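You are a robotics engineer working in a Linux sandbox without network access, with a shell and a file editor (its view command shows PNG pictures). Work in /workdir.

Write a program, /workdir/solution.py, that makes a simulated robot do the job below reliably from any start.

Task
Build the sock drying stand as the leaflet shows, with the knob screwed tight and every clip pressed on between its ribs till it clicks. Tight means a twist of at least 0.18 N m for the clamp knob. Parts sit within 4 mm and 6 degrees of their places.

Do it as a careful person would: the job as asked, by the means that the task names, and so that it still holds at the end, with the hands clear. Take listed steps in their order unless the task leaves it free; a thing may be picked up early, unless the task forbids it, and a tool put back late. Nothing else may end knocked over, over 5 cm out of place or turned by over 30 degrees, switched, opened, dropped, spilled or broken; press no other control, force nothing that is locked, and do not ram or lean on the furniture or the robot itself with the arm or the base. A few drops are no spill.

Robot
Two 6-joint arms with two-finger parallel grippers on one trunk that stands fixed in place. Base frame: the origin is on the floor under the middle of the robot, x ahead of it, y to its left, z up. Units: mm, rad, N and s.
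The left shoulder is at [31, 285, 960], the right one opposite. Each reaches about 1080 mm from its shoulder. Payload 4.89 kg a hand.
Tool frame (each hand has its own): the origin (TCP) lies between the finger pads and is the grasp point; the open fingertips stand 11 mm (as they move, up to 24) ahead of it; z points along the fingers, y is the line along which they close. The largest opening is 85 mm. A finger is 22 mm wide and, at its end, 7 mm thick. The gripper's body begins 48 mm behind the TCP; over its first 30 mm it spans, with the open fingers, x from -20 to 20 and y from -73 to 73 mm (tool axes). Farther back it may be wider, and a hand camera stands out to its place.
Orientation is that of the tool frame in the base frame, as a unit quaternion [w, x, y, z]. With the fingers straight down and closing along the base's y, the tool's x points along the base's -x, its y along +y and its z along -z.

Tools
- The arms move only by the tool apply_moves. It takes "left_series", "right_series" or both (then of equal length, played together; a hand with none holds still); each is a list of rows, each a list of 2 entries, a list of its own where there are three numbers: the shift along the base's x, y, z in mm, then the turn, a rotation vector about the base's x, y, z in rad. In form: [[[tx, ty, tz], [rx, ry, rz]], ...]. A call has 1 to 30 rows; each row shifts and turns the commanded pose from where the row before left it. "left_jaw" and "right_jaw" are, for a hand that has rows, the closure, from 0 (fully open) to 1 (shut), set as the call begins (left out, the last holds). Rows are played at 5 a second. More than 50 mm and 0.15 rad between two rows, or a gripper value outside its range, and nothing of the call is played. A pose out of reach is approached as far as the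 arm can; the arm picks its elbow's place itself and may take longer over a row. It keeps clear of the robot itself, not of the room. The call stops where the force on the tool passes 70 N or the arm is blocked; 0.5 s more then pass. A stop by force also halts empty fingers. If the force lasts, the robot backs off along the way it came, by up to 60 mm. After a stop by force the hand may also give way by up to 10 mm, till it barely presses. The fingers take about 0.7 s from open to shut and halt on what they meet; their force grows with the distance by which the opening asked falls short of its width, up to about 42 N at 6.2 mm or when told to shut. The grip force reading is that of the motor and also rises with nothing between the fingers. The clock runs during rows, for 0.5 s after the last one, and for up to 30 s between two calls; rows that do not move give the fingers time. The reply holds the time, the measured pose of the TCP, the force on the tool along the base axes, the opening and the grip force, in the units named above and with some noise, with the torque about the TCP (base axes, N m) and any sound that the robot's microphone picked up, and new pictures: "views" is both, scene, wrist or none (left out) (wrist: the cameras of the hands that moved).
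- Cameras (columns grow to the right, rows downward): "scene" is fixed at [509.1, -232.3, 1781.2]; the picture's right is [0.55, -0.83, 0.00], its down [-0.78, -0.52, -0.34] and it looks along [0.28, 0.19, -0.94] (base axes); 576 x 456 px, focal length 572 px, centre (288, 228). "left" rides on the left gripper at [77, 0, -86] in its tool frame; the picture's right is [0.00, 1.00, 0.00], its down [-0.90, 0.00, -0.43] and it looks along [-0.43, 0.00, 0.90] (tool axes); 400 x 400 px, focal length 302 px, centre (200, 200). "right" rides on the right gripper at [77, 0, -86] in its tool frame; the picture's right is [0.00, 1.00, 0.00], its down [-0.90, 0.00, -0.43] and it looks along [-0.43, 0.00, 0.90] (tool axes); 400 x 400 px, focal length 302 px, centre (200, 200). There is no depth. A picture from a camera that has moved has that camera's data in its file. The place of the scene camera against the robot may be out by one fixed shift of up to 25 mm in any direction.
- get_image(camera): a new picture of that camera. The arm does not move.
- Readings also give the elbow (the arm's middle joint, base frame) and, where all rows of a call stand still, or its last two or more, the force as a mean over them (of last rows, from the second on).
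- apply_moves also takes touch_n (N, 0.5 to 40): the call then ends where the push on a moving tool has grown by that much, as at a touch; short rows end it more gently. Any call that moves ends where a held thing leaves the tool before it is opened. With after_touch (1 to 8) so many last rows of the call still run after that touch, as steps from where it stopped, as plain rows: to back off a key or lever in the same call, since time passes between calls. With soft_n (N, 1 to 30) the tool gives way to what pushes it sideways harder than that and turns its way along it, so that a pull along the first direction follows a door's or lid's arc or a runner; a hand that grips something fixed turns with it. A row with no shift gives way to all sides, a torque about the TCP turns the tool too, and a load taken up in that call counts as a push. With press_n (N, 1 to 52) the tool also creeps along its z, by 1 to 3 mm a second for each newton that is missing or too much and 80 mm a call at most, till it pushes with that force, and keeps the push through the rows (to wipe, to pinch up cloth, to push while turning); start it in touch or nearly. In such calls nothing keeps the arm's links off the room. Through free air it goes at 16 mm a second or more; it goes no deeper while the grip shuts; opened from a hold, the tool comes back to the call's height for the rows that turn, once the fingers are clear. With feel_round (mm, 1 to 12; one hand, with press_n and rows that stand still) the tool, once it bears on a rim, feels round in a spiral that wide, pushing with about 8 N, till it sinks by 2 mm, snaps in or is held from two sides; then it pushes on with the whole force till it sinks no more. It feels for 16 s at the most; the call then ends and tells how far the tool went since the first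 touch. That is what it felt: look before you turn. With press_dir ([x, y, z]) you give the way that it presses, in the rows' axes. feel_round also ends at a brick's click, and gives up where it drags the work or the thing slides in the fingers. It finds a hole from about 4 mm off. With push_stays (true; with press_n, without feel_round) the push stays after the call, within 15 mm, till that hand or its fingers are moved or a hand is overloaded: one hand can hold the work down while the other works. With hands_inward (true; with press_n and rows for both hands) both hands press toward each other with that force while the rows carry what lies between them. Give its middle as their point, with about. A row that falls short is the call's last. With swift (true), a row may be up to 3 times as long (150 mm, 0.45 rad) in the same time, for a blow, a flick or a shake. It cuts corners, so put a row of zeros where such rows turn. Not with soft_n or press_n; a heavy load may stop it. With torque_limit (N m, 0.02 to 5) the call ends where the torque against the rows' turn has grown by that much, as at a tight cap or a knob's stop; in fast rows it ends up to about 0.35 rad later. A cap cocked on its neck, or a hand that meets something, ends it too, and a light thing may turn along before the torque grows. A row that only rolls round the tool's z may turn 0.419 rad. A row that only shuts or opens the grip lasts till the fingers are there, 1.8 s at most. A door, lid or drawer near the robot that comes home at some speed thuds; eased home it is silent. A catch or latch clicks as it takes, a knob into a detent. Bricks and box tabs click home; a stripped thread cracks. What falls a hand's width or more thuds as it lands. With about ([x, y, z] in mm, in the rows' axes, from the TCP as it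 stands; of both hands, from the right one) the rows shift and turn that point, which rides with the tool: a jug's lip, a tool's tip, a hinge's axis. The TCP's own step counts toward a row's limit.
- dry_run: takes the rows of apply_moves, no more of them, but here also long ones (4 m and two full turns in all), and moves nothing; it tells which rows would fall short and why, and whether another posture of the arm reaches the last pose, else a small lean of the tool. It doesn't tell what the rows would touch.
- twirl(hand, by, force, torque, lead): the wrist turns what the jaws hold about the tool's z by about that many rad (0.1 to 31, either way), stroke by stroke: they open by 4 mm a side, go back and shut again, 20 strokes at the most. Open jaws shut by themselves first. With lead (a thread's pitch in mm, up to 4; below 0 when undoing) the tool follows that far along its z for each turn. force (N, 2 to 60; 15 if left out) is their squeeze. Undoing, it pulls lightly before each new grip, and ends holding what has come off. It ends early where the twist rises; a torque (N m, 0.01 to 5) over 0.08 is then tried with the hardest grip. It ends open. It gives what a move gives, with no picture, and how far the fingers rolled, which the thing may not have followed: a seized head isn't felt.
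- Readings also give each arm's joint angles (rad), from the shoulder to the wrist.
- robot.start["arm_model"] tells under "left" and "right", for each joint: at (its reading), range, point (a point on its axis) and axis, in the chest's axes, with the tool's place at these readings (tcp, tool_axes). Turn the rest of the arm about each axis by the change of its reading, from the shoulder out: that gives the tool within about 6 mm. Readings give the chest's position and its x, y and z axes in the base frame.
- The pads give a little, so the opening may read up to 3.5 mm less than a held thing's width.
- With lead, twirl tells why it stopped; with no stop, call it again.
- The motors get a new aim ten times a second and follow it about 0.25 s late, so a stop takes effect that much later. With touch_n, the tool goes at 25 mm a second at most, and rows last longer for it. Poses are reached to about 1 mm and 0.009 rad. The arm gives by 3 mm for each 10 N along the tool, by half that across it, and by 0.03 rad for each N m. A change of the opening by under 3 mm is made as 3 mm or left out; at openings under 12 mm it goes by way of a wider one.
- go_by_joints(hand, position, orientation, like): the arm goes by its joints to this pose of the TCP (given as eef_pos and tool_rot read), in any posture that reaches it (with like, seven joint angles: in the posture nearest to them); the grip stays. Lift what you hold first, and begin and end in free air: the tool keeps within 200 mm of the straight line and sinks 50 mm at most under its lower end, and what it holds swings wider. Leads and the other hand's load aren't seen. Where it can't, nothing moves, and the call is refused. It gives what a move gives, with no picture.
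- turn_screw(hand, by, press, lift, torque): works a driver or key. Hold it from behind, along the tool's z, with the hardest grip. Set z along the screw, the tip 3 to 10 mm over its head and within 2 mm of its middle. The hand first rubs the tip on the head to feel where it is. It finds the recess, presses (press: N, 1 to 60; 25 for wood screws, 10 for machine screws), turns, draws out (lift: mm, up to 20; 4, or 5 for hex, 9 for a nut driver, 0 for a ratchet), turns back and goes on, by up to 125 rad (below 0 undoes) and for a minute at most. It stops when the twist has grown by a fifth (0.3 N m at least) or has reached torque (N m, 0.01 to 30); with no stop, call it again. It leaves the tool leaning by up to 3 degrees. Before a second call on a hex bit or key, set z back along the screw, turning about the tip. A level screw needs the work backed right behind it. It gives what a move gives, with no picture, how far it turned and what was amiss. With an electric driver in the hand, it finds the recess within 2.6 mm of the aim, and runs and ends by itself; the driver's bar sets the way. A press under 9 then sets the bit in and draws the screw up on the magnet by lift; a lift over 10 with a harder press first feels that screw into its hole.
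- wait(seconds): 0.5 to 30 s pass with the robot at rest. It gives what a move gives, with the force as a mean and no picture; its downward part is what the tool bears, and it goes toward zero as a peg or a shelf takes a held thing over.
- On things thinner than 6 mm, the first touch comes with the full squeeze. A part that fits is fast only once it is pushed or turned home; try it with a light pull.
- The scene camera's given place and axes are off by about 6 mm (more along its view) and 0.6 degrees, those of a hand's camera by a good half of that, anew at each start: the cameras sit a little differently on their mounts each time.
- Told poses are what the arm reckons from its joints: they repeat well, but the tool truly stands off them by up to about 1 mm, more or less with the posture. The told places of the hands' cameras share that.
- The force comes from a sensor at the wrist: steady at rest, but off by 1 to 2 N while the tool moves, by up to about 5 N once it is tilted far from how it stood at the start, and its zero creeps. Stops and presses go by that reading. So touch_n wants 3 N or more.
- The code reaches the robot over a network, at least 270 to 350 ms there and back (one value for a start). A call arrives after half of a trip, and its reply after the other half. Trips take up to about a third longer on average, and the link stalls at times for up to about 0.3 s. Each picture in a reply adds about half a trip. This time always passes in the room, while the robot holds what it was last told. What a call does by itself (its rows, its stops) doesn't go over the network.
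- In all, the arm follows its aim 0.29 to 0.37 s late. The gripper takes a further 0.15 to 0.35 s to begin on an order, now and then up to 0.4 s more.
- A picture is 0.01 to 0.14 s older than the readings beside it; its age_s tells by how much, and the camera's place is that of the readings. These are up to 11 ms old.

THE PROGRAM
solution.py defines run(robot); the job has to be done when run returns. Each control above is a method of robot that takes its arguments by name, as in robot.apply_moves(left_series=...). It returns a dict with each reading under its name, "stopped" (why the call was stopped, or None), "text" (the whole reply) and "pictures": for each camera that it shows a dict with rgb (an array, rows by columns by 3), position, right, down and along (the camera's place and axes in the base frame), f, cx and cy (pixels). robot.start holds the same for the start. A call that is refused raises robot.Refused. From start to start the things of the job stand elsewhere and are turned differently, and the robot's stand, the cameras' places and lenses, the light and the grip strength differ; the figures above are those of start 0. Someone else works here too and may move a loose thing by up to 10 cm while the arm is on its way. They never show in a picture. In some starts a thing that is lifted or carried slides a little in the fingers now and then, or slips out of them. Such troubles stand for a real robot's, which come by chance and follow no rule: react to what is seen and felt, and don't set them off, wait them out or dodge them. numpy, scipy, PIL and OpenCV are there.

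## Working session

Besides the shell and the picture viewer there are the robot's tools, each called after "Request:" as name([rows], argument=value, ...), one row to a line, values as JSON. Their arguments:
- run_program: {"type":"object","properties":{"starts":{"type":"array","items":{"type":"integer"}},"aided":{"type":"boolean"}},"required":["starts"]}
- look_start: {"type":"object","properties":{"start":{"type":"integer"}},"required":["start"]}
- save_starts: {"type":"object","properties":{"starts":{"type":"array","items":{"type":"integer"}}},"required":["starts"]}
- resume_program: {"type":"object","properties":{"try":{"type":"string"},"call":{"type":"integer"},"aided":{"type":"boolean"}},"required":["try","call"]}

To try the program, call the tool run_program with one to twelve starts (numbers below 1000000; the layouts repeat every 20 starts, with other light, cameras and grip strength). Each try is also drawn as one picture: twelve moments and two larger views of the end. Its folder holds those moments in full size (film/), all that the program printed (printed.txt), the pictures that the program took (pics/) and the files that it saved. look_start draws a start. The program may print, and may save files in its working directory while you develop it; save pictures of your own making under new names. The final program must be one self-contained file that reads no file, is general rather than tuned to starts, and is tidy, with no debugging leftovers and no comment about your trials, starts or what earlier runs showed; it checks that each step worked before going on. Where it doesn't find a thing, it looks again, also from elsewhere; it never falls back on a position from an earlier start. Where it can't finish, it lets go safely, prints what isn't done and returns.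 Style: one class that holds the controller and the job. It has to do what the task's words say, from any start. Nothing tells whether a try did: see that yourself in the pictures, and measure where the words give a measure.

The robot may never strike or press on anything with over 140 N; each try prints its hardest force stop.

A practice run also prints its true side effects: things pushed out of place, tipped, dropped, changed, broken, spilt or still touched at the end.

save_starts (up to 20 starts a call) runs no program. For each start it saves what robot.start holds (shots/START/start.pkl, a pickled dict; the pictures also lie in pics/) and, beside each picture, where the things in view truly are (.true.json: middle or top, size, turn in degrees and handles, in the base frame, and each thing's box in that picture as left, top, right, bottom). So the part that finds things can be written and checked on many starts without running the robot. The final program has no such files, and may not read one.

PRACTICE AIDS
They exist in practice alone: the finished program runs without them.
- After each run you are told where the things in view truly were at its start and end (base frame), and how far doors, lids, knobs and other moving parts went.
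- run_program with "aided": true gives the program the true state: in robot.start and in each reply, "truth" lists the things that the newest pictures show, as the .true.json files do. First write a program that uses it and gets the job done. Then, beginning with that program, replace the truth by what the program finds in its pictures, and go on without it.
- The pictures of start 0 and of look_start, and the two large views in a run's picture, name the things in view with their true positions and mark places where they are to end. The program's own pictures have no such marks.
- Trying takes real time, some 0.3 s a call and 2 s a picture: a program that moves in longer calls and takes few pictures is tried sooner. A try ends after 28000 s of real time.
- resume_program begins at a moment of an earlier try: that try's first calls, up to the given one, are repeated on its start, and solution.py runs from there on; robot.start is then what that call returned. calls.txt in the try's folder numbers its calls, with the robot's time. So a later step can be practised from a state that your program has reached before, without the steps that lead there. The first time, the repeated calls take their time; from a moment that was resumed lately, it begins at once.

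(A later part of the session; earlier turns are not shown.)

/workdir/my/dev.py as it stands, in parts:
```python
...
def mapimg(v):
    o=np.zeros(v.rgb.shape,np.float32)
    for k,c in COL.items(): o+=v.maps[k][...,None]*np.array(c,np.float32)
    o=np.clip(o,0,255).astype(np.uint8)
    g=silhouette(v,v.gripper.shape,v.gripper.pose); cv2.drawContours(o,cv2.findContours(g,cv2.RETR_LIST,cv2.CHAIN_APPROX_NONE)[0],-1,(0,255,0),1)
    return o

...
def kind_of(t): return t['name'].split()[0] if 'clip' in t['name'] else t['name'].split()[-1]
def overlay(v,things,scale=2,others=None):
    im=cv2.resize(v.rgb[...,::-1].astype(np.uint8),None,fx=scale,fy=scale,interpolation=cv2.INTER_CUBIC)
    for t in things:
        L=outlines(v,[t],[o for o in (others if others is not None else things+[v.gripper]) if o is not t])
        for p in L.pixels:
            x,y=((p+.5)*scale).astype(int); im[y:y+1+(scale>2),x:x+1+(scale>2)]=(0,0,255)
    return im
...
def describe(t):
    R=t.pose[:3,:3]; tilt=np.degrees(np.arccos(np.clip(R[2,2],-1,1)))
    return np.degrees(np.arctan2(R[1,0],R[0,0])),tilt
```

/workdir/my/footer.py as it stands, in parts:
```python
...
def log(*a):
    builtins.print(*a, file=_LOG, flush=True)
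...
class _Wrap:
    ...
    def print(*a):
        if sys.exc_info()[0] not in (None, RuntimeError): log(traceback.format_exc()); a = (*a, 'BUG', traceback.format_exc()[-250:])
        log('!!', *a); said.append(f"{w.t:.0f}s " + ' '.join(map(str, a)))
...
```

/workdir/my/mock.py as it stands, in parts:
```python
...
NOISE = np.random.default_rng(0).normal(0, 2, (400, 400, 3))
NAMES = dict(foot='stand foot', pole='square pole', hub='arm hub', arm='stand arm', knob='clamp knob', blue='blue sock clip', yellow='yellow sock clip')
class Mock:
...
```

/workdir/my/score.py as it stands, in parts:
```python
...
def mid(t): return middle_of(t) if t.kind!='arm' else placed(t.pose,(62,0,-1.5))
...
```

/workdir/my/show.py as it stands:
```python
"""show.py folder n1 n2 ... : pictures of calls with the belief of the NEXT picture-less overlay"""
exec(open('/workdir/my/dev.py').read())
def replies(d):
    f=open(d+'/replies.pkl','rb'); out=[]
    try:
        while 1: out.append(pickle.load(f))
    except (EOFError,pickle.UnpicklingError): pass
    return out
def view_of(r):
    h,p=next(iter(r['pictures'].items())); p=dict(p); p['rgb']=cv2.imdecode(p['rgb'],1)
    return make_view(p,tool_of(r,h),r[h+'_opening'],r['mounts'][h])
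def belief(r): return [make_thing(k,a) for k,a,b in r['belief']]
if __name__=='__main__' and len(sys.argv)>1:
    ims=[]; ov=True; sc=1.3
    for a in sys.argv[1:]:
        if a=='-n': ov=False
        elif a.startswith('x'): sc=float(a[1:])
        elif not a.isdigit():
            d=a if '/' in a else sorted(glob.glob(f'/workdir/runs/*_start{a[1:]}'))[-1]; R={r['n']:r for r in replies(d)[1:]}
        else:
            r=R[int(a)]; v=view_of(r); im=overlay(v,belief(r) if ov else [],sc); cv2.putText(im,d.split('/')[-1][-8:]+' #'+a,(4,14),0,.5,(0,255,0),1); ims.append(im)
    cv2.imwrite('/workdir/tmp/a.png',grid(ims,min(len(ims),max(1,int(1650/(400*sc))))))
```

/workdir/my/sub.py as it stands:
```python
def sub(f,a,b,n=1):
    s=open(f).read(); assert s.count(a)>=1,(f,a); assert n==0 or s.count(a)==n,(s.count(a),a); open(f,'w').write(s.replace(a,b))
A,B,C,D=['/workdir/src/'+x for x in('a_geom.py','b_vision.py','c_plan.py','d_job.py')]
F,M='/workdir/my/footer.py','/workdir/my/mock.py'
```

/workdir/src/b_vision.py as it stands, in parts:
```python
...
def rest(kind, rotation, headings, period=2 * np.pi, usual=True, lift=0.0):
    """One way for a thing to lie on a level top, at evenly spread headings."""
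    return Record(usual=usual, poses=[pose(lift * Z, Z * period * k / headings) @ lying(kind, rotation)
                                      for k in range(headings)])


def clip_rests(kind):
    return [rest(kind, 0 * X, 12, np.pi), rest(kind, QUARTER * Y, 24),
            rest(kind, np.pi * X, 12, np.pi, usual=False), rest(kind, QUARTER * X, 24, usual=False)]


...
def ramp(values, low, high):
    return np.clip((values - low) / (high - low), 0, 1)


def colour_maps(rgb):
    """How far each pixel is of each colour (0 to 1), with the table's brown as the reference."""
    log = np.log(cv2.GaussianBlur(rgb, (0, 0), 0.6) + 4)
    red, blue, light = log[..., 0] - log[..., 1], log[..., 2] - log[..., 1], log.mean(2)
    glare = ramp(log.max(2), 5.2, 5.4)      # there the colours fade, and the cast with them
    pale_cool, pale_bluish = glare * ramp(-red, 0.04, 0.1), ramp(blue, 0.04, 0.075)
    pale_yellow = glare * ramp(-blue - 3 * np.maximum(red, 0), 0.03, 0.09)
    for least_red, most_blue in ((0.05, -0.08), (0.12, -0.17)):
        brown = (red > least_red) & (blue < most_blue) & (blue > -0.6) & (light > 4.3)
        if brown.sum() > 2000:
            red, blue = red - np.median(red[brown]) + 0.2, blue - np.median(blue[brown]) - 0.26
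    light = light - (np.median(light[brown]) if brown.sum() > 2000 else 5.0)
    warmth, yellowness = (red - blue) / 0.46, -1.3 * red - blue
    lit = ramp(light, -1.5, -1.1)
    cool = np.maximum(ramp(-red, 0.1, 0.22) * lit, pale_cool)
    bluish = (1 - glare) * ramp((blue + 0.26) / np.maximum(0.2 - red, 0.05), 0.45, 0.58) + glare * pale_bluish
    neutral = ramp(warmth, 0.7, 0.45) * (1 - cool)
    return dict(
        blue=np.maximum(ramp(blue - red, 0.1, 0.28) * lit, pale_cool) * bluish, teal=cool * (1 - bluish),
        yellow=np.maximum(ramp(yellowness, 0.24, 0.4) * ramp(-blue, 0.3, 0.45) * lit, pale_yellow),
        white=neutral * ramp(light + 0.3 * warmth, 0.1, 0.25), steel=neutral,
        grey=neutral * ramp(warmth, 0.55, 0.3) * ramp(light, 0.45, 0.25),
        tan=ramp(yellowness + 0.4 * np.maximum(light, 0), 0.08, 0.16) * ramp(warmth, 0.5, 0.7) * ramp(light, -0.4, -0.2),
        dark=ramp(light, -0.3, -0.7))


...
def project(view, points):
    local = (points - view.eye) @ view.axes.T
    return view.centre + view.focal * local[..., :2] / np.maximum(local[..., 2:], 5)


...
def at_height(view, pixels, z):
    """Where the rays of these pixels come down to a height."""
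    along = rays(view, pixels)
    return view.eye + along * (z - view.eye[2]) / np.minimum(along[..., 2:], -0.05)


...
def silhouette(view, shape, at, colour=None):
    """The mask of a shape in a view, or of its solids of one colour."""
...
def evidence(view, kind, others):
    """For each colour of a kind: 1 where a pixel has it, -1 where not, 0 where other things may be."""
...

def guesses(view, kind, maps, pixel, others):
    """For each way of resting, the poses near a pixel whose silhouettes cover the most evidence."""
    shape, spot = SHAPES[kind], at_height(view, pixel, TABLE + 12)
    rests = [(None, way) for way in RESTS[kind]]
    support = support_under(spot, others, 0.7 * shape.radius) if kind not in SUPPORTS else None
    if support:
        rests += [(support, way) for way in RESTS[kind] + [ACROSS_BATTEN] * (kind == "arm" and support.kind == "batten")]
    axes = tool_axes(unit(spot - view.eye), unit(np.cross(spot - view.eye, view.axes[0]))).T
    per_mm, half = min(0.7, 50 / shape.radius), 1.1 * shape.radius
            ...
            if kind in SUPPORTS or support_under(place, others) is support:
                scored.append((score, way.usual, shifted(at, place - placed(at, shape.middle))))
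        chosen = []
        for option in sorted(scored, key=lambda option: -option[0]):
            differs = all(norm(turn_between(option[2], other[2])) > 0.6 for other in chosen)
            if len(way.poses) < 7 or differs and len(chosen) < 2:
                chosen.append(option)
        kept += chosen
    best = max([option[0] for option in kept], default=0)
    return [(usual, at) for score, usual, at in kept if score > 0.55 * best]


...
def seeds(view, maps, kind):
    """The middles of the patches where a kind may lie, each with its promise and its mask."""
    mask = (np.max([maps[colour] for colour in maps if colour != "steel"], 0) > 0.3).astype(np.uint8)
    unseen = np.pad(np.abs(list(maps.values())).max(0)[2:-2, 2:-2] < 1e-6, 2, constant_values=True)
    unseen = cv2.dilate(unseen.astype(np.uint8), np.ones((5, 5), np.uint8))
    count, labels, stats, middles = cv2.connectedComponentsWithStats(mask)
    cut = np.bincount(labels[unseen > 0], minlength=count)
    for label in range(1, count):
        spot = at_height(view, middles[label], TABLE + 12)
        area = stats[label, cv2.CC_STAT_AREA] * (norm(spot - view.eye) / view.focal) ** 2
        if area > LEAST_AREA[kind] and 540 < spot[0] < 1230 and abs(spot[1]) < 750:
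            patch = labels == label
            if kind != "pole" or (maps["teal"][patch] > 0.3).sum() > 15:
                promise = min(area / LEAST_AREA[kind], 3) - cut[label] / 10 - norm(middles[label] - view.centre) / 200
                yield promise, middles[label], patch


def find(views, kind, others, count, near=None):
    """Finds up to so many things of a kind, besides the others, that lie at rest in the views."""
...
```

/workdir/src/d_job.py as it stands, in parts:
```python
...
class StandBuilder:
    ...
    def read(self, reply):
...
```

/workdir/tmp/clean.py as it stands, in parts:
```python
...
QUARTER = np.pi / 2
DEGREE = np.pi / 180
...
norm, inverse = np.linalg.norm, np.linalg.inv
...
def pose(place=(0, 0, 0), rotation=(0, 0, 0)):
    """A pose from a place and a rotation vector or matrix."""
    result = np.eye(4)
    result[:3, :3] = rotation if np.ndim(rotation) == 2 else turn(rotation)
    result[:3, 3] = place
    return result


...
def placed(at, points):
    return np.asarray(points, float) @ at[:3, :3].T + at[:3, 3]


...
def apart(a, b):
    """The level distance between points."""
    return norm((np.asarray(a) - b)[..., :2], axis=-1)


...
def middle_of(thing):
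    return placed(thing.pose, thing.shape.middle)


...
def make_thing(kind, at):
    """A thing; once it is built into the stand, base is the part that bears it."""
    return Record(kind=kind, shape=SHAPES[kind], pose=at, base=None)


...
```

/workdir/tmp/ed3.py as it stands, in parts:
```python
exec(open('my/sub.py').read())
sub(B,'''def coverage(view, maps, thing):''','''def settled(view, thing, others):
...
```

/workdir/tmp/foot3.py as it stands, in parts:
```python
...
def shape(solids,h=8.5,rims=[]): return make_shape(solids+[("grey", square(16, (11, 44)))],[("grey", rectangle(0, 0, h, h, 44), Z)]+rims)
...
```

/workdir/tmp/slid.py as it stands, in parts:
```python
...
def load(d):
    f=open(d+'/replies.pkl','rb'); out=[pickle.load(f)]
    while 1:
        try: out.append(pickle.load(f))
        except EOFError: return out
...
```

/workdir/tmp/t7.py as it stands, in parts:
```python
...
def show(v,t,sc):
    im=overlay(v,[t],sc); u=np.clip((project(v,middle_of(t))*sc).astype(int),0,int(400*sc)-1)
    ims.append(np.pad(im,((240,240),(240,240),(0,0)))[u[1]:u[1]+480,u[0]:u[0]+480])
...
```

View /workdir/tmp/a.png

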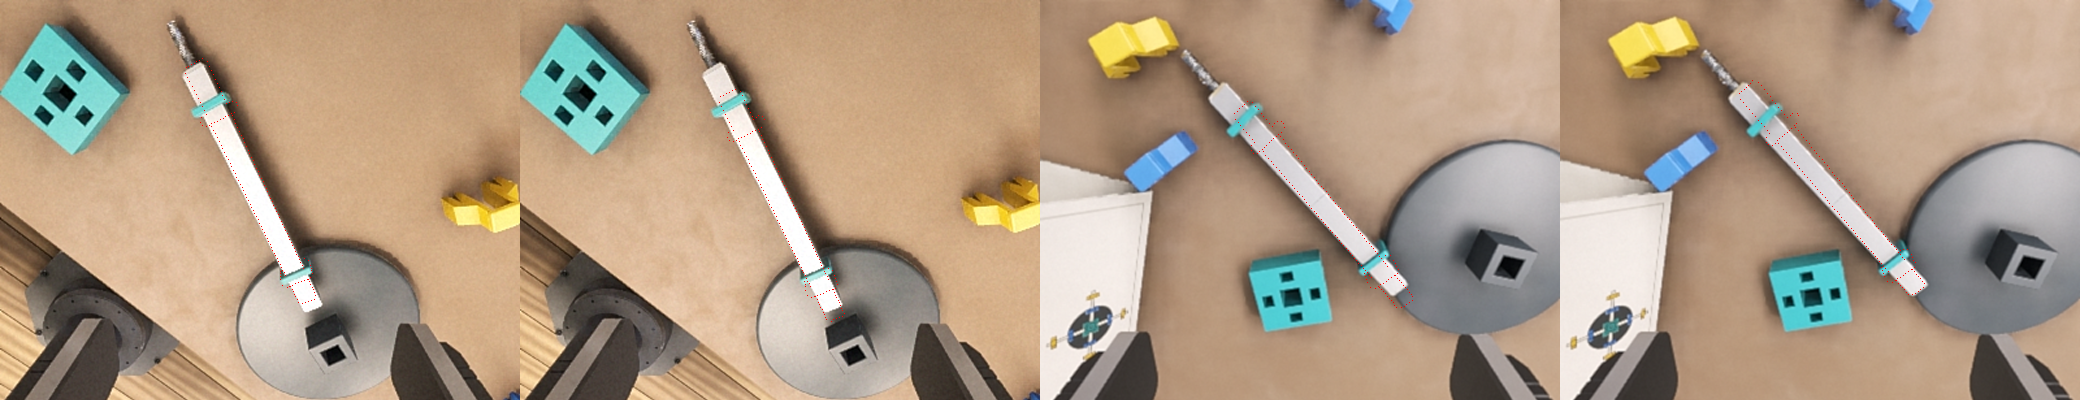

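```bash
cd /workdir && cat > tmp/ed4.py <<'EOF'
exec(open('my/sub.py').read())
sub(B,'''    unseen = np.pad(''','''    if kind == "pole":    # its colours blend where they meet
        mask = cv2.morphologyEx(mask, cv2.MORPH_CLOSE, np.ones((5, 5), np.uint8))
    unseen = np.pad(''')
EOF
python3 tmp/ed4.py; python3 my/tfind.py pole s117 176 177 118 119 120 s119 125 130 131 167 168 206 208 89 90; cat my/score.py | cut -c1-200 | head -40; ls runs | tail -15
```

```text
176 gone [] err [ 1.1 -4.1 -9. ] tilt 90 92 share 0.98 fill 0.99 0.7s
177 gone [] err [ -3.3 -23.3  10. ] tilt 80 95 share 0.80 fill 0.89 0.7s
118 gone [] err [ 3.3 -2.5  0. ] tilt 90 90 share 0.99 fill 0.98 0.3s
119 gone [] err [ 1.9 -1.5  0. ] tilt 90 90 share 0.99 fill 0.97 0.4s
120 gone [] err [-1.9 -1.2 -0. ] tilt 90 90 share 0.97 fill 0.96 0.4s
125 gone [] err [0.5 1.1 0. ] tilt 85 85 share 0.94 fill 0.98 0.7s
130 gone [] err [-1.6  2.6  0.1] tilt 85 85 share 0.91 fill 0.96 0.7s
131 gone [] err [-1.   1.1  0.1] tilt 85 85 share 0.97 fill 0.98 0.7s
167 gone ['hub'] err [-1.2 -0.  -0.5] tilt 93 93 share 1.00 fill 0.99 0.7s
168 gone ['hub', 'blue'] err [-20.8  23.5  -3. ] tilt 90 93 share 0.72 fill 0.85 0.4s
206 gone ['hub'] err [-0.4  1.2 -0.6] tilt 92 92 share 0.97 fill 0.96 0.7s
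208 gone ['hub'] err [-0.6  1.4 -0.8] tilt 92 92 share 0.95 fill 0.96 0.7s
89 gone [] err [-0.1  0.6 -0. ] tilt 90 90 share 0.95 fill 0.98 0.7s
90 gone [] err [ 1.   0.8 -0. ] tilt 90 90 share 0.94 fill 0.93 0.7s
"""score.py RUN [find]: share of the fits of things that are truly there; with find, how find() does"""
exec(open('/workdir/my/show.py').read().split("if __name__")[0])
import collections, multiprocessing
def mid(t): return middle_of(t) if t.kind!='arm' else placed(t.pose,(62,0,-1.5))
C=[c for run in sys.argv[1].split(',') for c in pickle.load(open(f'tmp/cases{run}.pkl','rb'))]
def work(j):
    c=C[j]; r=c['r']; v=view_of(r); out=[]
    things=[make_thing(k,a) for k,a,b,t in c['good']]; fixed=[make_thing(k,a) for k,a in c['fixed'] if k=='leaflet' or not any(t.kind==k for t in things)]
    if 'find' in sys.argv:
        if r[next(iter(r['pictures']))+'_opening']<84 or j%2: return out
        for t in [g[3] for g in c['good']]+c['bad']:
            k=kind_of(t); m=np.array(t['centre'])
            if k not in RESTS or t['foot_top_z'][0]>770 or k=='pole' and t['tilt']<45: continue
            px=project(v,m)
            if abs(px[0]-200)>110 or not 70<px[1]<230 or norm(v.eye-m)>450 or (k in('foot','batten') and r['n']<7): continue
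            oth=[x for x in things if norm(mid(x)-m)>6]+[f for f in fixed if f.kind!=k]
            f=find([v],k,oth,1,m,60)
            ok=f and norm(mid(f[0])-m)<6 and abs(np.degrees(np.arccos(np.clip(f[0].pose[2,2],-1,1)))-t['tilt'])<6
            out.append((k,'ok' if ok else 'wrong' if f else 'none',c['start'],r['n'],t['centre'],t['tilt']))
        return out
    for th,(k,a,base,t) in zip(things,c['good']):
        m=middle_of(th)
        if norm(v.eye-m)>300 or np.abs(project(v,m)-v.centre).max()>140: continue
        res=fit(v,[th],[v.gripper]+without(things,th)+fixed,(2,2,1.5,.01,.01,.03))
        where='built' if base else 'held' if t['foot_top_z'][0]>775 else 'lying'
        if res.count>25: out.append((k+' '+where,res.share,res.weakest,c['start'],r['n'],res.count))
    return out
with multiprocessing.Pool(2) as p: O=[o for os_ in p.map(work,range(len(C)),8) for o in os_]
G=collections.defaultdict(list)
for o in O: G[o[0]].append(o)
for k in sorted(G):
    if 'find' in sys.argv:
        print(k,collections.Counter(o[1] for o in G[k]),[f'{o[2]}#{o[3]}{o[1][0]}' for o in G[k] if o[1]!='ok'][:16])
    else:
        s=np.array([o[1] for o in G[k]]); w=np.array([o[2] for o in G[k]]); low=sorted(G[k],key=lambda o:o[1])[:6]
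        print(f'{k:13s} n{len(s):4d} share p2 {np.percentile(s,2):.2f} p10 {np.percentile(s,10):.2f} med {np.median(s):.2f} fail {((s<.6)|(w<.3)).mean():.3f}',' '.join(f'{o[3]}#{o[4]}:{o[1]:.2f}' for 
008_start32
008_start34
008_start37
009_start100
009_start101
009_start104
009_start108
009_start110
009_start111
009_start113
009_start115
009_start116
009_start117
009_start118
009_start119
```

```bash
cd /workdir && cat > tmp/ed5.py <<'EOF'
exec(open('my/sub.py').read())
sub(B,'def guesses(view, kind, maps, pixel, others):','def guesses(view, kind, maps, pixel, others, again=True):')
sub(B,'''    best = max([option[0] for option in kept], default=0)
    return''','''    best, _, at = max(kept, key=lambda option: option[0], default=(0, True, pose(spot - shape.middle)))
    if again and apart(placed(at, shape.middle), spot) > 25:    # the silhouettes hold only near the pixel
        return guesses(view, kind, maps, project(view, placed(at, shape.middle)), others, False)
    return''')
sub('my/score.py','find([v],k,oth,1,m,60)','[x for x in find([v],k,oth,1,m) if norm(mid(x)-m)<60]')
EOF
python3 tmp/ed5.py; python3 my/tfind.py pole s117 176 177 118 s119 125 130 131 167 168 206; export OPENBLAS_NUM_THREADS=1; time python3 my/score.py 009 find | cut -c1-330
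```

```text
176 gone [] err [ 1.1 -4.1 -9. ] tilt 90 92 share 0.98 fill 0.99 1.4s
177 gone [] err [ 2.3 -2.7 -0.2] tilt 95 95 share 0.94 fill 0.94 1.3s
118 gone [] err [ 3.3 -2.5  0. ] tilt 90 90 share 0.99 fill 0.98 0.7s
125 gone [] err [0.5 1.1 0. ] tilt 85 85 share 0.94 fill 0.98 0.7s
130 gone [] err [-1.6  2.6  0.1] tilt 85 85 share 0.91 fill 0.97 1.3s
131 gone [] err [-1.   1.1  0.1] tilt 85 85 share 0.97 fill 0.98 0.7s
167 gone ['hub'] err [-1.2 -0.  -0.5] tilt 93 93 share 1.00 fill 0.99 0.7s
168 gone ['hub', 'blue'] err [-0.9  1.  -0.5] tilt 93 93 share 0.97 fill 0.94 1.0s
206 gone ['hub'] err [-0.4  1.2 -0.6] tilt 92 92 share 0.97 fill 0.96 0.7s
arm Counter({'ok': 39, 'wrong': 3, 'none': 1}) ['111#11w', '113#105w', '113#109n', '113#125w']
blue Counter({'ok': 55, 'wrong': 4}) ['116#171w', '116#171w', '116#173w', '116#173w']
foot Counter({'ok': 22, 'none': 2}) ['110#418n', '110#443n']
hub Counter({'ok': 12}) []
knob Counter({'ok': 11, 'none': 1}) ['104#280n']
pole Counter({'ok': 17, 'wrong': 3, 'none': 3}) ['117#177w', '117#209n', '117#231n', '117#252n', '119#125w', '119#131w']
yellow Counter({'ok': 43}) []
real	0m49.585s
user	1m31.773s
sys	0m5.194s
```

```bash
cd /workdir && python3 my/tfind.py arm s111 11 s113 105 109 125 ; cp tmp/a.png tmp/b.png; python3 my/tfind.py blue s116 171 173; python3 -c "
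import cv2,numpy as np
a,b=cv2.imread('tmp/b.png'),cv2.imread('tmp/a.png')
a[520:,520:]=b[:,:1040]; cv2.imwrite('tmp/a.png',a)"; cat my/cases.py | cut -c1-240
```

```text
11 gone [] err [17.3 -1.7  0. ] tilt 90 90 share 0.74 fill 0.61 0.4s
105 gone [] err [0.6 7.7 3.1] tilt 9 90 share 0.95 fill 0.79 1.6s
109 none gone []
125 gone [] err [-0.7  7.9  3.1] tilt 9 90 share 0.96 fill 0.88 1.6s
171 gone ['blue'] err [ 0.8 -0.   0. ] tilt 90 90 share 0.97 fill 0.98 0.1s
173 gone [] err [-6.7 -8.   6.5] tilt 0 113 share 0.86 fill 1.00 0.1s
"""cases.py RUN: pictures with the things whose belief agrees with the truth -> tmp/casesRUN.pkl"""
exec(open('/workdir/my/show.py').read().split("if __name__")[0])
def mid(t): return middle_of(t) if t.kind!='arm' else placed(t.pose,(62,0,-1.5))
out=[]
for d in sorted(glob.glob(f'runs/{sys.argv[1]}_*')):
    R=[r for r in replies(d)[1:] if r['pictures']]
    if len(R)<8: continue
    for i,r in enumerate(R):
        T=r.get('truth'); T=T['things'] if isinstance(T,dict) else T
        if not T: continue
        good=[];bad=[]
        for t in T:
            k=kind_of(t)
            c=[(b,bb[2]) for rr in R[i:i+2]+R[6:7] for b,bb in zip(belief(rr),rr['belief']) if b.kind==k and norm(mid(b)-t['centre'])<4.5 and abs(np.degrees(np.arccos(np.clip(b.pose[2,2],-1,1)))-t['tilt'])<4]
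            if c:
                b,base=min(c,key=lambda b:norm(mid(b[0])-t['centre'])); good.append((k,b.pose,base,t))
            else: bad.append(t)
        h=next(iter(r['pictures']))
        rr={k:r[k] for k in ('pictures','n',h+'_eef_pos',h+'_tool_rot',h+'_opening')}; rr['mounts']=R[max(i,7)]['mounts']
        out.append(dict(start=d.split('start')[-1],r=rr,good=good,bad=bad,fixed=[(k,a) for k,a,b in R[max(i,6)]['belief'] if k in('leaflet','batten')]))
pickle.dump(out,open(f'tmp/cases{sys.argv[1]}.pkl','wb')); print(len(out))
```

View /workdir/tmp/a.png

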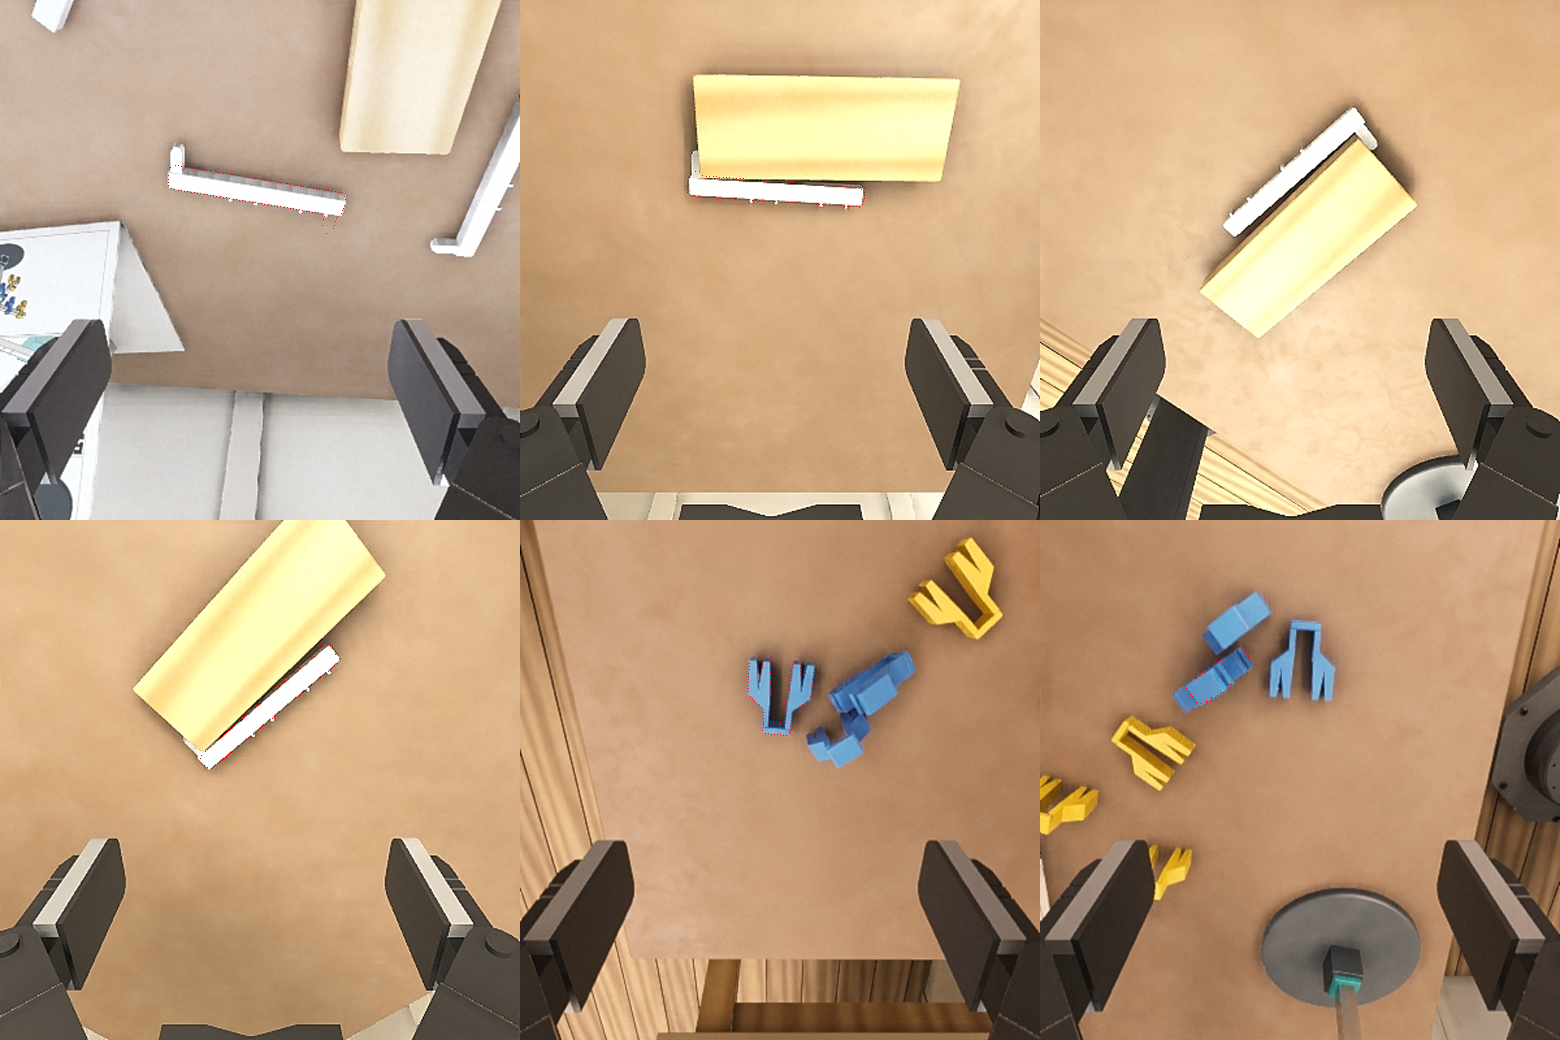

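```bash
cd /workdir && cat > tmp/t1.py <<'EOF'
exec(open('/workdir/my/show.py').read().split("if __name__")[0])
ims=[]
for s,n in ((111,11),(113,105),(113,109)):
    R={r['n']:r for r in replies(f'runs/009_start{s}')[1:]}; r=R[n]; v=view_of(r); B=belief(r)
    T=r['truth']; T=T['things'] if isinstance(T,dict) else T; c0=at_height(v,v.centre,752); t=min([t for t in T if 'stand arm' in t['name']],key=lambda t:norm(c0-t['centre']))
    j=judge
    def judge(*a):
        th=j(*a); g=make_thing('arm',a[-1]); print('  guess',(placed(g.pose,(62,0,-1.5))-t['centre']).round(),g.pose[2,:3].round(1),'->',(placed(th.pose,(62,0,-1.5))-t['centre']).round(),'sc %.0f sh %.2f fill %.2f'%(th.score,th.share,th.fill)); return th
    print(s,n); find([v],'arm',B,1,c0); judge=j
    e=evidence(v,'arm',B)['white']
    ims.append(np.hstack([overlay(v,B,1),cv2.cvtColor((e*127+128).astype(np.uint8),cv2.COLOR_GRAY2BGR),mapimg(v)]))
cv2.imwrite('tmp/a.png',np.vstack(ims))
EOF
python3 tmp/t1.py | head -c 3500
```

```text
111 11
  guess [1. 1. 0.] [0. 1. 0.] -> [2. 1. 0.] sc 861 sh 0.53 fill 0.72
  guess [17. -3. -0.] [0. 1. 0.] -> [17. -2.  0.] sc 1076 sh 0.74 fill 0.61
  guess [ 1.  1. -0.] [ 0. -1.  0.] -> [2. 1. 0.] sc 534 sh 0.41 fill 0.57
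  guess [19. -1.  0.] [ 0. -1.  0.] -> [18. -2.  0.] sc 723 sh 0.50 fill 0.60
  guess [1. 1. 3.] [-0.2  0.   1. ] -> [2. 2. 3.] sc 1001 sh 0.67 fill 0.67
  guess [3. 1. 3.] [-0.2  0.   1. ] -> [ 3. -1.  3.] sc 593 sh 0.47 fill 0.55
  guess [ 7.  0. 12.] [ 0.  0. -1.] -> [ 9. -1. 12.] sc 437 sh 0.34 fill 0.59
  guess [ 7. -1. 12.] [ 0.  0. -1.] -> [ 9. -0. 12.] sc 533 sh 0.42 fill 0.58
  guess [11. -1. 10.] [-0.  0. -1.] -> [11. -1. 10.] sc 483 sh 0.36 fill 0.61
  guess [11. -1. 10.] [-0.  0. -1.] -> [11. -1. 10.] sc 524 sh 0.39 fill 0.61
113 105
  guess [5. 3. 0.] [0. 1. 0.] -> [-0.  1.  0.] sc 1571 sh 0.90 fill 0.77
  guess [ 1. 19.  0.] [0. 1. 0.] -> [ 1. 18.  0.] sc 1194 sh 0.75 fill 0.68
  guess [-1.  3.  0.] [ 0. -1.  0.] -> [0. 1. 0.] sc 1387 sh 0.85 fill 0.74
  guess [ 1. 19.  0.] [ 0. -1.  0.] -> [ 1. 18.  0.] sc 1171 sh 0.74 fill 0.67
  guess [4. 8. 3.] [-0.2  0.   1. ] -> [1. 8. 3.] sc 1524 sh 0.91 fill 0.77
  guess [5. 8. 3.] [-0.2  0.   1. ] -> [1. 8. 3.] sc 1630 sh 0.95 fill 0.79
  guess [ 2.  8. 12.] [ 0.  0. -1.] -> [ 1. 10. 13.] sc 1431 sh 0.89 fill 0.80
  guess [ 1.  8. 12.] [ 0.  0. -1.] -> [ 1. 10. 13.] sc 1461 sh 0.91 fill 0.79
  guess [-51. -29.  24.] [0. 1. 0.] -> [-52. -26.  24.] sc 146 sh 0.10 fill 0.90
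  guess [ 1. -6. 24.] [0. 1. 0.] -> [-4. -4. 24.] sc 611 sh 0.54 fill 0.48
  guess [-50. -44.  24.] [ 0. -1.  0.] -> [-52. -45.  24.] sc 107 sh 0.09 fill 0.85
  guess [-51. -27.  24.] [ 0. -1.  0.] -> [-52. -23.  24.] sc 74 sh 0.06 fill 0.83
  guess [-45. -39.  27.] [-0.2  0.   1. ] -> [-45. -38.  27.] sc 67 sh 0.05 fill 0.95
  guess [-49. -39.  27.] [-0.2  0.   1. ] -> [-48. -34.  27.] sc 70 sh 0.06 fill 0.95
  guess [-43. -37.  36.] [ 0.  0. -1.] -> [-44. -37.  37.] sc 43 sh 0.04 fill 0.95
  guess [-48. -37.  36.] [ 0.  0. -1.] -> [-49. -32.  37.] sc 52 sh 0.05 fill 0.92
  guess [-49. -37.  16.] [0. 0. 1.] -> [-49. -31.  17.] sc 80 sh 0.07 fill 0.94
  guess [-49. -37.  16.] [0. 0. 1.] -> [-49. -31.  17.] sc 79 sh 0.07 fill 0.94
  guess [-0. -3. 15.] [-0.2  1.   0. ] -> [-2. -2. 15.] sc 1047 sh 0.72 fill 0.65
  guess [ 0. -5. 24.] [ 0. -1.  0.] -> [ 3. -4. 24.] sc 474 sh 0.45 fill 0.46
  guess [ 1.  5. 14.] [-0.3 -0.   1. ] -> [-1.  5. 14.] sc 1306 sh 0.85 fill 0.73
  guess [ 1. 11. 10.] [ 0. -0. -1.] -> [ 1. 11. 10.] sc 1497 sh 0.90 fill 0.81
  guess [ 1. 11. 10.] [-0.  0. -1.] -> [ 0. 11. 10.] sc 1452 sh 0.87 fill 0.82
  guess [-4. -1. 13.] [-0.2  1.   0. ] -> [-2. -2. 13.] sc 1096 sh 0.70 fill 0.71
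  guess [-45. -37.  33.] [ 0.  0. -1.] -> [-45. -35.  33.] sc 51 sh 0.04 fill 0.95
  guess [-49. -31.  33.] [-0. -0. -1.] -> [-49. -28.  33.] sc 59 sh 0.10 fill 0.76
  guess [-48. -33.  27.] [-0.1 -0.   1. ] -> [-44. -30.  27.] sc 76 sh 0.10 fill 0.79
  guess [-48. -33.  26.] [-0.2  0.   1. ] -> [-48. -30.  26.] sc 73 sh 0.11 fill 0.79
113 109
  guess [-48. -29.  24.] [0. 1. 0.] -> [-51. -28.  24.] sc 248 sh 0.12 fill 0.99
  guess [-47. -41.  24.] [0. 1. 0.] -> [-49. -36.  24.] sc 494 sh 0.26 fill 0.96
  guess [-47. -41.  24.] [ 0. -1.  0.] -> [-51. -36.  24.] sc 582 sh 0.28 fill 0.97
  guess [-48. -25.  24.] [ 0. -1.  0.] -> [-49. -19.  24.] sc 509 sh 0.28 fill 0.91
  guess [-38. -29.  27.] [-0.2  0.   1. ] -> [-38. -24.  27.] sc 485 sh 0.27 fill 0.99
  guess [-45. -28.  27.] [-0.2  0.   1. ]
```

View /workdir/tmp/a.png

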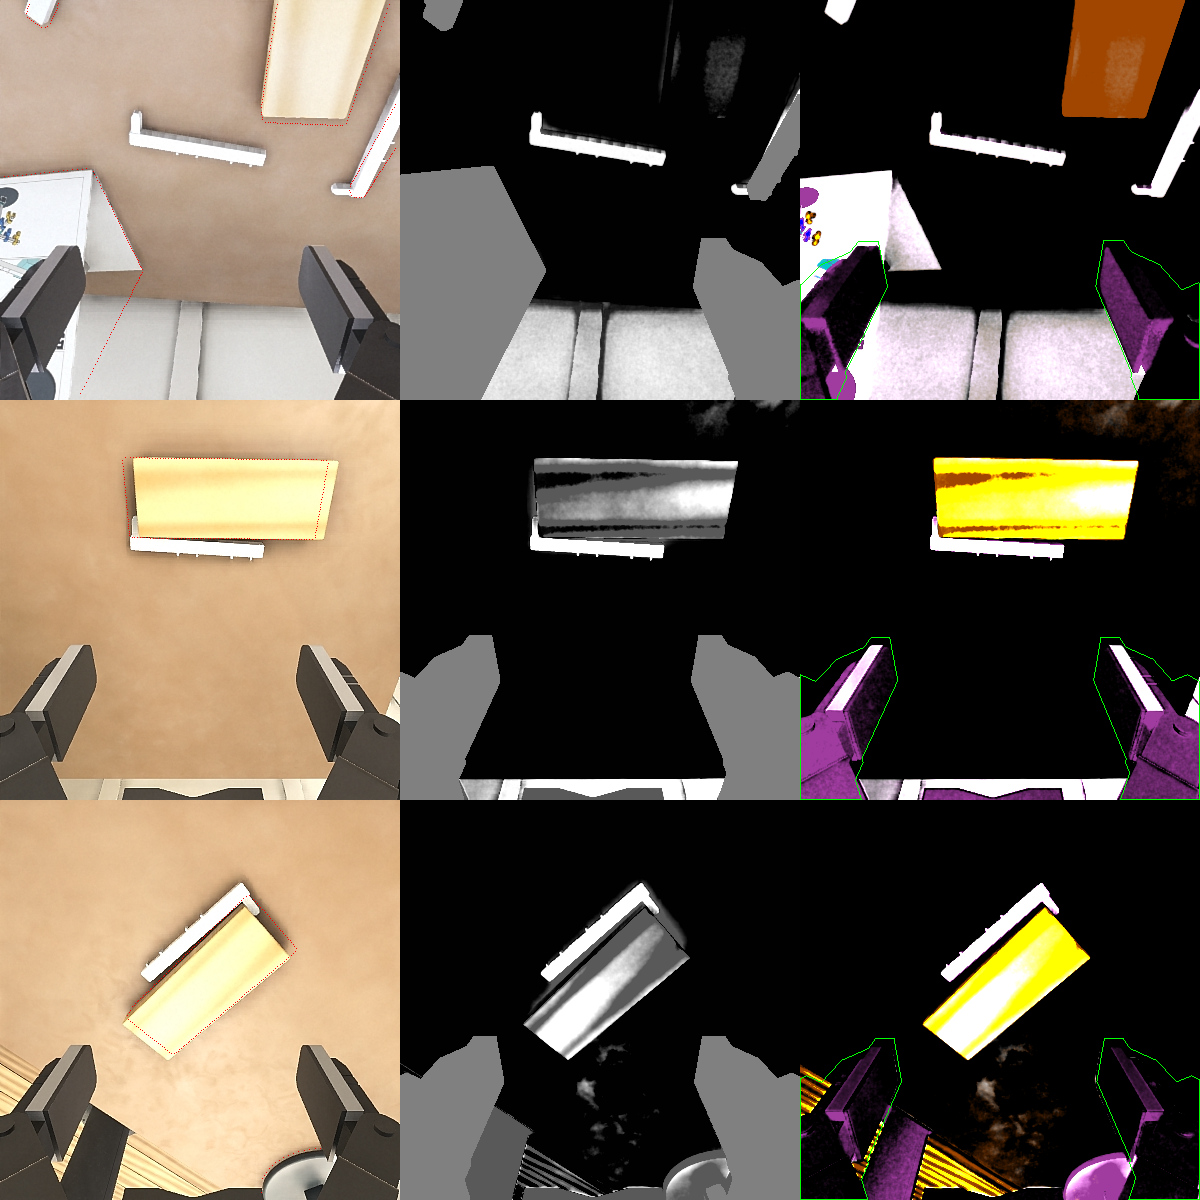

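```bash
cd /workdir && cat > tmp/ed6.py <<'EOF'
exec(open('my/sub.py').read())
sub(B,'neutral = ramp(warmth, 0.7, 0.45) * (1 - cool)','neutral = ramp(warmth, 0.7, 0.45) * (1 - cool) * (1 - pale_yellow)')
sub(B,'''            rest(kind, np.pi * X, 12, np.pi, usual=False), rest(kind, QUARTER * X, 24, usual=False)]''','''            rest(kind, np.pi * X, 12, np.pi, usual=False), rest(kind, QUARTER * X, 24, usual=False),
            rest(kind, 113 * DEGREE * X, 24, usual=False)]''')
EOF
python3 tmp/ed6.py
cat > my/hyp.py <<'EOF'
"""hyp.py RUNS kind: all hypotheses of single-view finds, with statistics -> tmp/hypKIND.pkl"""
exec(open('/workdir/my/show.py').read().split("if __name__")[0])
import multiprocessing
def mid(t): return middle_of(t) if t.kind!='arm' else placed(t.pose,(62,0,-1.5))
C=[c for run in sys.argv[1].split(',') for c in pickle.load(open(f'tmp/cases{run}.pkl','rb'))]; K=sys.argv[2]; EVERY=int(sys.argv[3])
def work(j):
    c=C[j]; r=c['r']; v=None; out=[]
    things=[make_thing(k,a) for k,a,b,t in c['good']]; fixed=[make_thing(k,a) for k,a in c['fixed'] if k=='leaflet' or not any(t.kind==k for t in things)]
    for t in [g[3] for g in c['good']]+c['bad']:
        m=np.array(t['centre'])
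        if kind_of(t)!=K or t['foot_top_z'][0]>770 or j%EVERY: continue
        v=v or view_of(r); px=project(v,m)
        if abs(px[0]-200)>130 or not 50<px[1]<240 or not 150<norm(v.eye-m)<480 or r[next(iter(r['pictures']))+'_opening']<60: continue
        oth=[x for x in things if norm(mid(x)-m)>6]+fixed; maps=evidence(v,K,oth); H=[]
        per=(norm(m-v.eye)/v.focal)
        for usual,at in guesses(v,K,maps,px,oth):
            th=judge([v],[maps],K,oth,at); d=describe(th)
            ok=norm(mid(th)-m)<6 and abs(d[1]-t['tilt'])<6 and (K!='arm' or abs((d[0]-t['yaw']+180)%360-180)<15)
            dist=cv2.distanceTransform(1-silhouette(v,th.shape,th.pose),cv2.DIST_L2,3)*per
            pos=np.maximum(np.max([maps[k] for k in maps if k!='steel'],0),0)
            H.append(dict(ok=ok,usual=usual,cov=th.fill*th.seen,seen=th.seen,share=th.share,stray=pos[(dist>2)&(dist<22)].sum()*per**2))
        out.append((c['start'],r['n'],t['tilt'],H))
    return out
with multiprocessing.Pool(2) as p: O=[o for os_ in p.map(work,range(len(C)),4) for o in os_]
pickle.dump(O,open(f'tmp/hyp{K}.pkl','wb')); print(len(O),'without a right one',[o[:3] for o in O if not any(h['ok'] for h in o[3])][:20])
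EOF
cat > my/hyp2.py <<'EOF'
import pickle,sys,numpy as np
for K in sys.argv[1:]:
  O=pickle.load(open(f'tmp/hyp{K}.pkl','rb'))
  for k in (0,1,2,4):
    row=[]
    for p in (1,.5,.25):
        m=[]
        for s,n,tilt,H in O:
            least=min([h['stray'] for h in H],default=0)
            sc=np.array([max(h['cov']-k*(h['stray']-least),1)*max(h['share'],.01)**p*(1 if h['usual'] else .85) for h in H]); ok=np.array([h['ok'] for h in H],bool)
            if ok.any() and (~ok).any(): m.append(np.log(sc[ok].max()/sc[~ok].max()))
        m=np.array(m); row.append(f'p{p}: wrong {(m<0).sum()}/{len(m)} p5 {np.percentile(m,5):.2f} med {np.median(m):.2f}')
    print(K,'k',k,' | '.join(row))
EOF
export OPENBLAS_NUM_THREADS=1; time python3 my/hyp.py 009 arm 1;  python3 my/hyp.py 009 blue 2; python3 my/hyp.py 009 yellow 2; python3 my/hyp.py 009 knob 1; python3 my/hyp2.py arm blue yellow knob
```

```text
122 without a right one [('101', 2, 90), ('104', 251, 90), ('104', 253, 90), ('104', 269, 90), ('104', 271, 90), ('104', 273, 90)]
80 without a right one [('116', 171, 0), ('116', 173, 0)]
65 without a right one []
29 without a right one []
arm k 0 p1: wrong 6/116 p5 -0.01 med 0.10 | p0.5: wrong 7/116 p5 -0.01 med 0.07 | p0.25: wrong 5/116 p5 0.00 med 0.06
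arm k 1 p1: wrong 6/116 p5 -0.01 med 0.13 | p0.5: wrong 5/116 p5 0.00 med 0.10 | p0.25: wrong 4/116 p5 0.01 med 0.08
arm k 2 p1: wrong 6/116 p5 -0.00 med 0.16 | p0.5: wrong 4/116 p5 0.01 med 0.13 | p0.25: wrong 4/116 p5 0.01 med 0.11
arm k 4 p1: wrong 2/116 p5 0.02 med 0.22 | p0.5: wrong 2/116 p5 0.02 med 0.19 | p0.25: wrong 2/116 p5 0.01 med 0.18
blue k 0 p1: wrong 0/76 p5 0.21 med 0.90 | p0.5: wrong 0/76 p5 0.20 med 0.67 | p0.25: wrong 0/76 p5 0.19 med 0.53
blue k 1 p1: wrong 0/76 p5 0.21 med 0.98 | p0.5: wrong 0/76 p5 0.20 med 0.71 | p0.25: wrong 0/76 p5 0.19 med 0.56
blue k 2 p1: wrong 0/76 p5 0.21 med 0.99 | p0.5: wrong 0/76 p5 0.20 med 0.72 | p0.25: wrong 0/76 p5 0.19 med 0.57
blue k 4 p1: wrong 0/76 p5 0.21 med 1.00 | p0.5: wrong 0/76 p5 0.20 med 0.72 | p0.25: wrong 0/76 p5 0.19 med 0.59
yellow k 0 p1: wrong 0/58 p5 0.17 med 0.63 | p0.5: wrong 0/58 p5 0.17 med 0.45 | p0.25: wrong 0/58 p5 0.15 med 0.37
yellow k 1 p1: wrong 0/58 p5 0.18 med 0.67 | p0.5: wrong 0/58 p5 0.17 med 0.49 | p0.25: wrong 0/58 p5 0.15 med 0.40
yellow k 2 p1: wrong 0/58 p5 0.18 med 0.68 | p0.5: wrong 0/58 p5 0.17 med 0.50 | p0.25: wrong 0/58 p5 0.15 med 0.42
yellow k 4 p1: wrong 0/58 p5 0.19 med 0.69 | p0.5: wrong 0/58 p5 0.17 med 0.53 | p0.25: wrong 0/58 p5 0.15 med 0.45
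knob k 0 p1: wrong 0/29 p5 0.14 med 0.20 | p0.5: wrong 0/29 p5 0.16 med 0.20 | p0.25: wrong 0/29 p5 0.18 med 0.20
knob k 1 p1: wrong 0/29 p5 0.14 med 0.20 | p0.5: wrong 0/29 p5 0.16 med 0.20 | p0.25: wrong 0/29 p5 0.18 med 0.20
knob k 2 p1: wrong 0/29 p5 0.14 med 0.20 | p0.5: wrong 0/29 p5 0.16 med 0.20 | p0.25: wrong 0/29 p5 0.18 med 0.20
knob k 4 p1: wrong 0/29 p5 0.14 med 0.20 | p0.5: wrong 0/29 p5 0.16 med 0.20 | p0.25: wrong 0/29 p5 0.18 med 0.20
real	0m51.446s
user	1m37.839s
sys	0m3.355s
```

```bash
cd /workdir && cat > tmp/t2.py <<'EOF'
import pickle,sys,numpy as np
O=pickle.load(open('tmp/hyparm.pkl','rb'))
for k in (3,4,6,9):
  for j in (0,1,2):
    for p in (1,.5):
        m=[];w=[]
        for s,n,tilt,H in O:
            least=min([h['stray'] for h in H],default=0)
            sc=np.array([max(h['cov']-k*(h['stray']-least)-j*(h['seen']-h['cov'])/2,1)*max(h['share'],.01)**p*(1 if h['usual'] else .85) for h in H]); ok=np.array([h['ok'] for h in H],bool)
            if ok.any() and (~ok).any():
                m.append(np.log(sc[ok].max()/sc[~ok].max()))
                if m[-1]<0.02: w.append(f'{s}#{n}/{tilt}:{m[-1]:.2f}')
        print(k,j,p,'p10 %.2f med %.2f'%(np.percentile(m,10),np.median(m)),' '.join(w))
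EOF
python3 tmp/t2.py | cut -c1-200; python3 my/show.py s101 2 s104 251 269 x1.3 -n
```

```text
3 0 1 p10 0.03 med 0.19 104#197/0:0.02 111#11/90:-0.07 113#102/90:0.01 113#105/90:0.01 113#125/90:0.02 113#126/90:-0.03 117#3/0:-0.02 117#228/0:0.02 117#229/0:0.00 117#250/0:0.01
3 0 0.5 p10 0.03 med 0.15 104#197/0:0.02 113#101/90:-0.01 113#126/90:-0.01 116#2/0:0.02 117#3/0:-0.01 117#228/0:0.01 117#229/0:0.00 117#250/0:0.01 117#268/0:0.02
3 1 1 p10 0.02 med 0.19 111#11/90:0.01 113#101/90:-0.11 113#102/90:-0.01 113#105/90:0.00 113#115/90:-0.00 113#125/90:-0.08 113#126/90:-0.17 117#3/0:-0.02 117#228/0:0.01 117#229/0:0.00 117#250/0:0.01
3 1 0.5 p10 0.03 med 0.16 104#197/0:0.02 113#98/90:-0.01 113#101/90:-0.15 113#115/90:-0.02 113#125/90:-0.07 113#126/90:-0.15 116#2/0:0.02 117#3/0:-0.01 117#228/0:0.01 117#229/0:0.00 117#250/0:0.01 117
3 2 1 p10 -0.00 med 0.18 113#98/90:-0.11 113#99/90:0.01 113#101/90:-0.32 113#102/90:-0.05 113#104/90:-0.01 113#105/90:-0.00 113#107/90:-0.00 113#108/90:0.01 113#114/90:0.02 113#115/90:-0.10 113#116/90
3 2 0.5 p10 -0.01 med 0.16 113#98/90:-0.14 113#99/90:-0.01 113#101/90:-0.37 113#104/90:-0.04 113#107/90:-0.02 113#108/90:-0.01 113#114/90:-0.01 113#115/90:-0.12 113#116/90:-0.01 113#117/90:-0.03 113#1
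4 0 1 p10 0.03 med 0.22 104#197/0:0.02 111#11/90:-0.06 113#126/90:0.01 117#3/0:-0.02 117#228/0:0.02 117#229/0:0.00 117#250/0:0.01
4 0 0.5 p10 0.03 med 0.19 104#197/0:0.02 113#101/90:-0.00 116#2/0:0.02 117#3/0:-0.01 117#228/0:0.01 117#229/0:0.00 117#250/0:0.01 117#268/0:0.02
4 1 1 p10 0.03 med 0.22 113#101/90:-0.10 113#115/90:0.01 113#125/90:-0.04 113#126/90:-0.14 117#3/0:-0.02 117#228/0:0.01 117#229/0:0.00 117#250/0:0.01
4 1 0.5 p10 0.03 med 0.18 104#197/0:0.02 113#98/90:0.02 113#101/90:-0.15 113#115/90:-0.01 113#125/90:-0.03 113#126/90:-0.12 116#2/0:0.02 117#3/0:-0.01 117#228/0:0.01 117#229/0:0.00 117#250/0:0.01 117#
4 2 1 p10 0.02 med 0.20 113#98/90:-0.08 113#101/90:-0.32 113#102/90:0.01 113#115/90:-0.08 113#119/90:-0.02 113#120/90:0.02 113#122/90:0.01 113#125/90:-0.17 113#126/90:-0.32 117#3/0:-0.02 117#228/0:0.0
4 2 0.5 p10 0.01 med 0.18 113#98/90:-0.11 113#101/90:-0.37 113#104/90:-0.00 113#107/90:0.01 113#115/90:-0.11 113#117/90:0.01 113#119/90:-0.04 113#120/90:0.01 113#122/90:-0.09 113#125/90:-0.15 113#126/
6 0 1 p10 0.04 med 0.30 104#197/0:0.02 111#11/90:-0.03 117#3/0:-0.02 117#228/0:0.02 117#229/0:0.00 117#250/0:0.01
6 0 0.5 p10 0.03 med 0.26 104#197/0:0.02 113#101/90:-0.00 116#2/0:0.02 117#3/0:-0.01 117#228/0:0.01 117#229/0:0.00 117#250/0:0.01 117#268/0:0.02
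6 1 1 p10 0.04 med 0.27 113#101/90:-0.10 113#126/90:-0.05 117#3/0:-0.02 117#228/0:0.01 117#229/0:0.00 117#250/0:0.01
6 1 0.5 p10 0.04 med 0.24 104#197/0:0.02 113#101/90:-0.15 113#115/90:0.01 113#126/90:-0.03 116#2/0:0.02 117#3/0:-0.01 117#228/0:0.01 117#229/0:0.00 117#250/0:0.01 117#268/0:0.01
6 2 1 p10 0.04 med 0.28 113#98/90:-0.04 113#101/90:-0.32 113#115/90:-0.06 113#125/90:-0.08 113#126/90:-0.24 117#3/0:-0.02 117#228/0:0.01 117#229/0:0.00 117#250/0:0.01 117#268/0:0.02
6 2 0.5 p10 0.02 med 0.25 113#98/90:-0.07 113#101/90:-0.37 113#115/90:-0.08 113#122/90:-0.02 113#125/90:-0.07 113#126/90:-0.22 116#2/0:0.02 117#3/0:-0.01 117#228/0:0.00 117#229/0:0.00 117#250/0:0.01 1
9 0 1 p10 0.04 med 0.39 104#197/0:0.02 117#3/0:-0.02 117#228/0:0.02 117#229/0:0.00 117#250/0:0.01
9 0 0.5 p10 0.03 med 0.37 104#197/0:0.02 113#101/90:0.01 116#2/0:0.02 117#3/0:-0.01 117#228/0:0.01 117#229/0:0.00 117#250/0:0.01 117#268/0:0.02
9 1 1 p10 0.06 med 0.38 113#101/90:-0.09 117#3/0:-0.02 117#228/0:0.01 117#229/0:0.00 117#250/0:0.01
9 1 0.5 p10 0.04 med 0.36 104#197/0:0.02 113#101/90:-0.14 116#2/0:0.02 117#3/0:-0.01 117#228/0:0.01 117#229/0:0.00 117#250/0:0.01 117#268/0:0.01
9 2 1 p10 0.05 med 0.39 113#101/90:-0.31 113#115/90:-0.01 113#126/90:-0.09 117#3/0:-0.02 117#228/0:0.01 117#229/0:0.00 117#250/0:0.01 117#268/0:0.02
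9 2 0.5 p10 0.05 med 0.41 113#98/90:0.01 113#101/90:-0.36 113#115/90:-0.04 113#126/90:-0.07 116#2/0:0.02 117#3/0:-0.01 117#228/0:0.00 117#229/0:0.00 117#250/0:0.01 117#268/0:0.01
```

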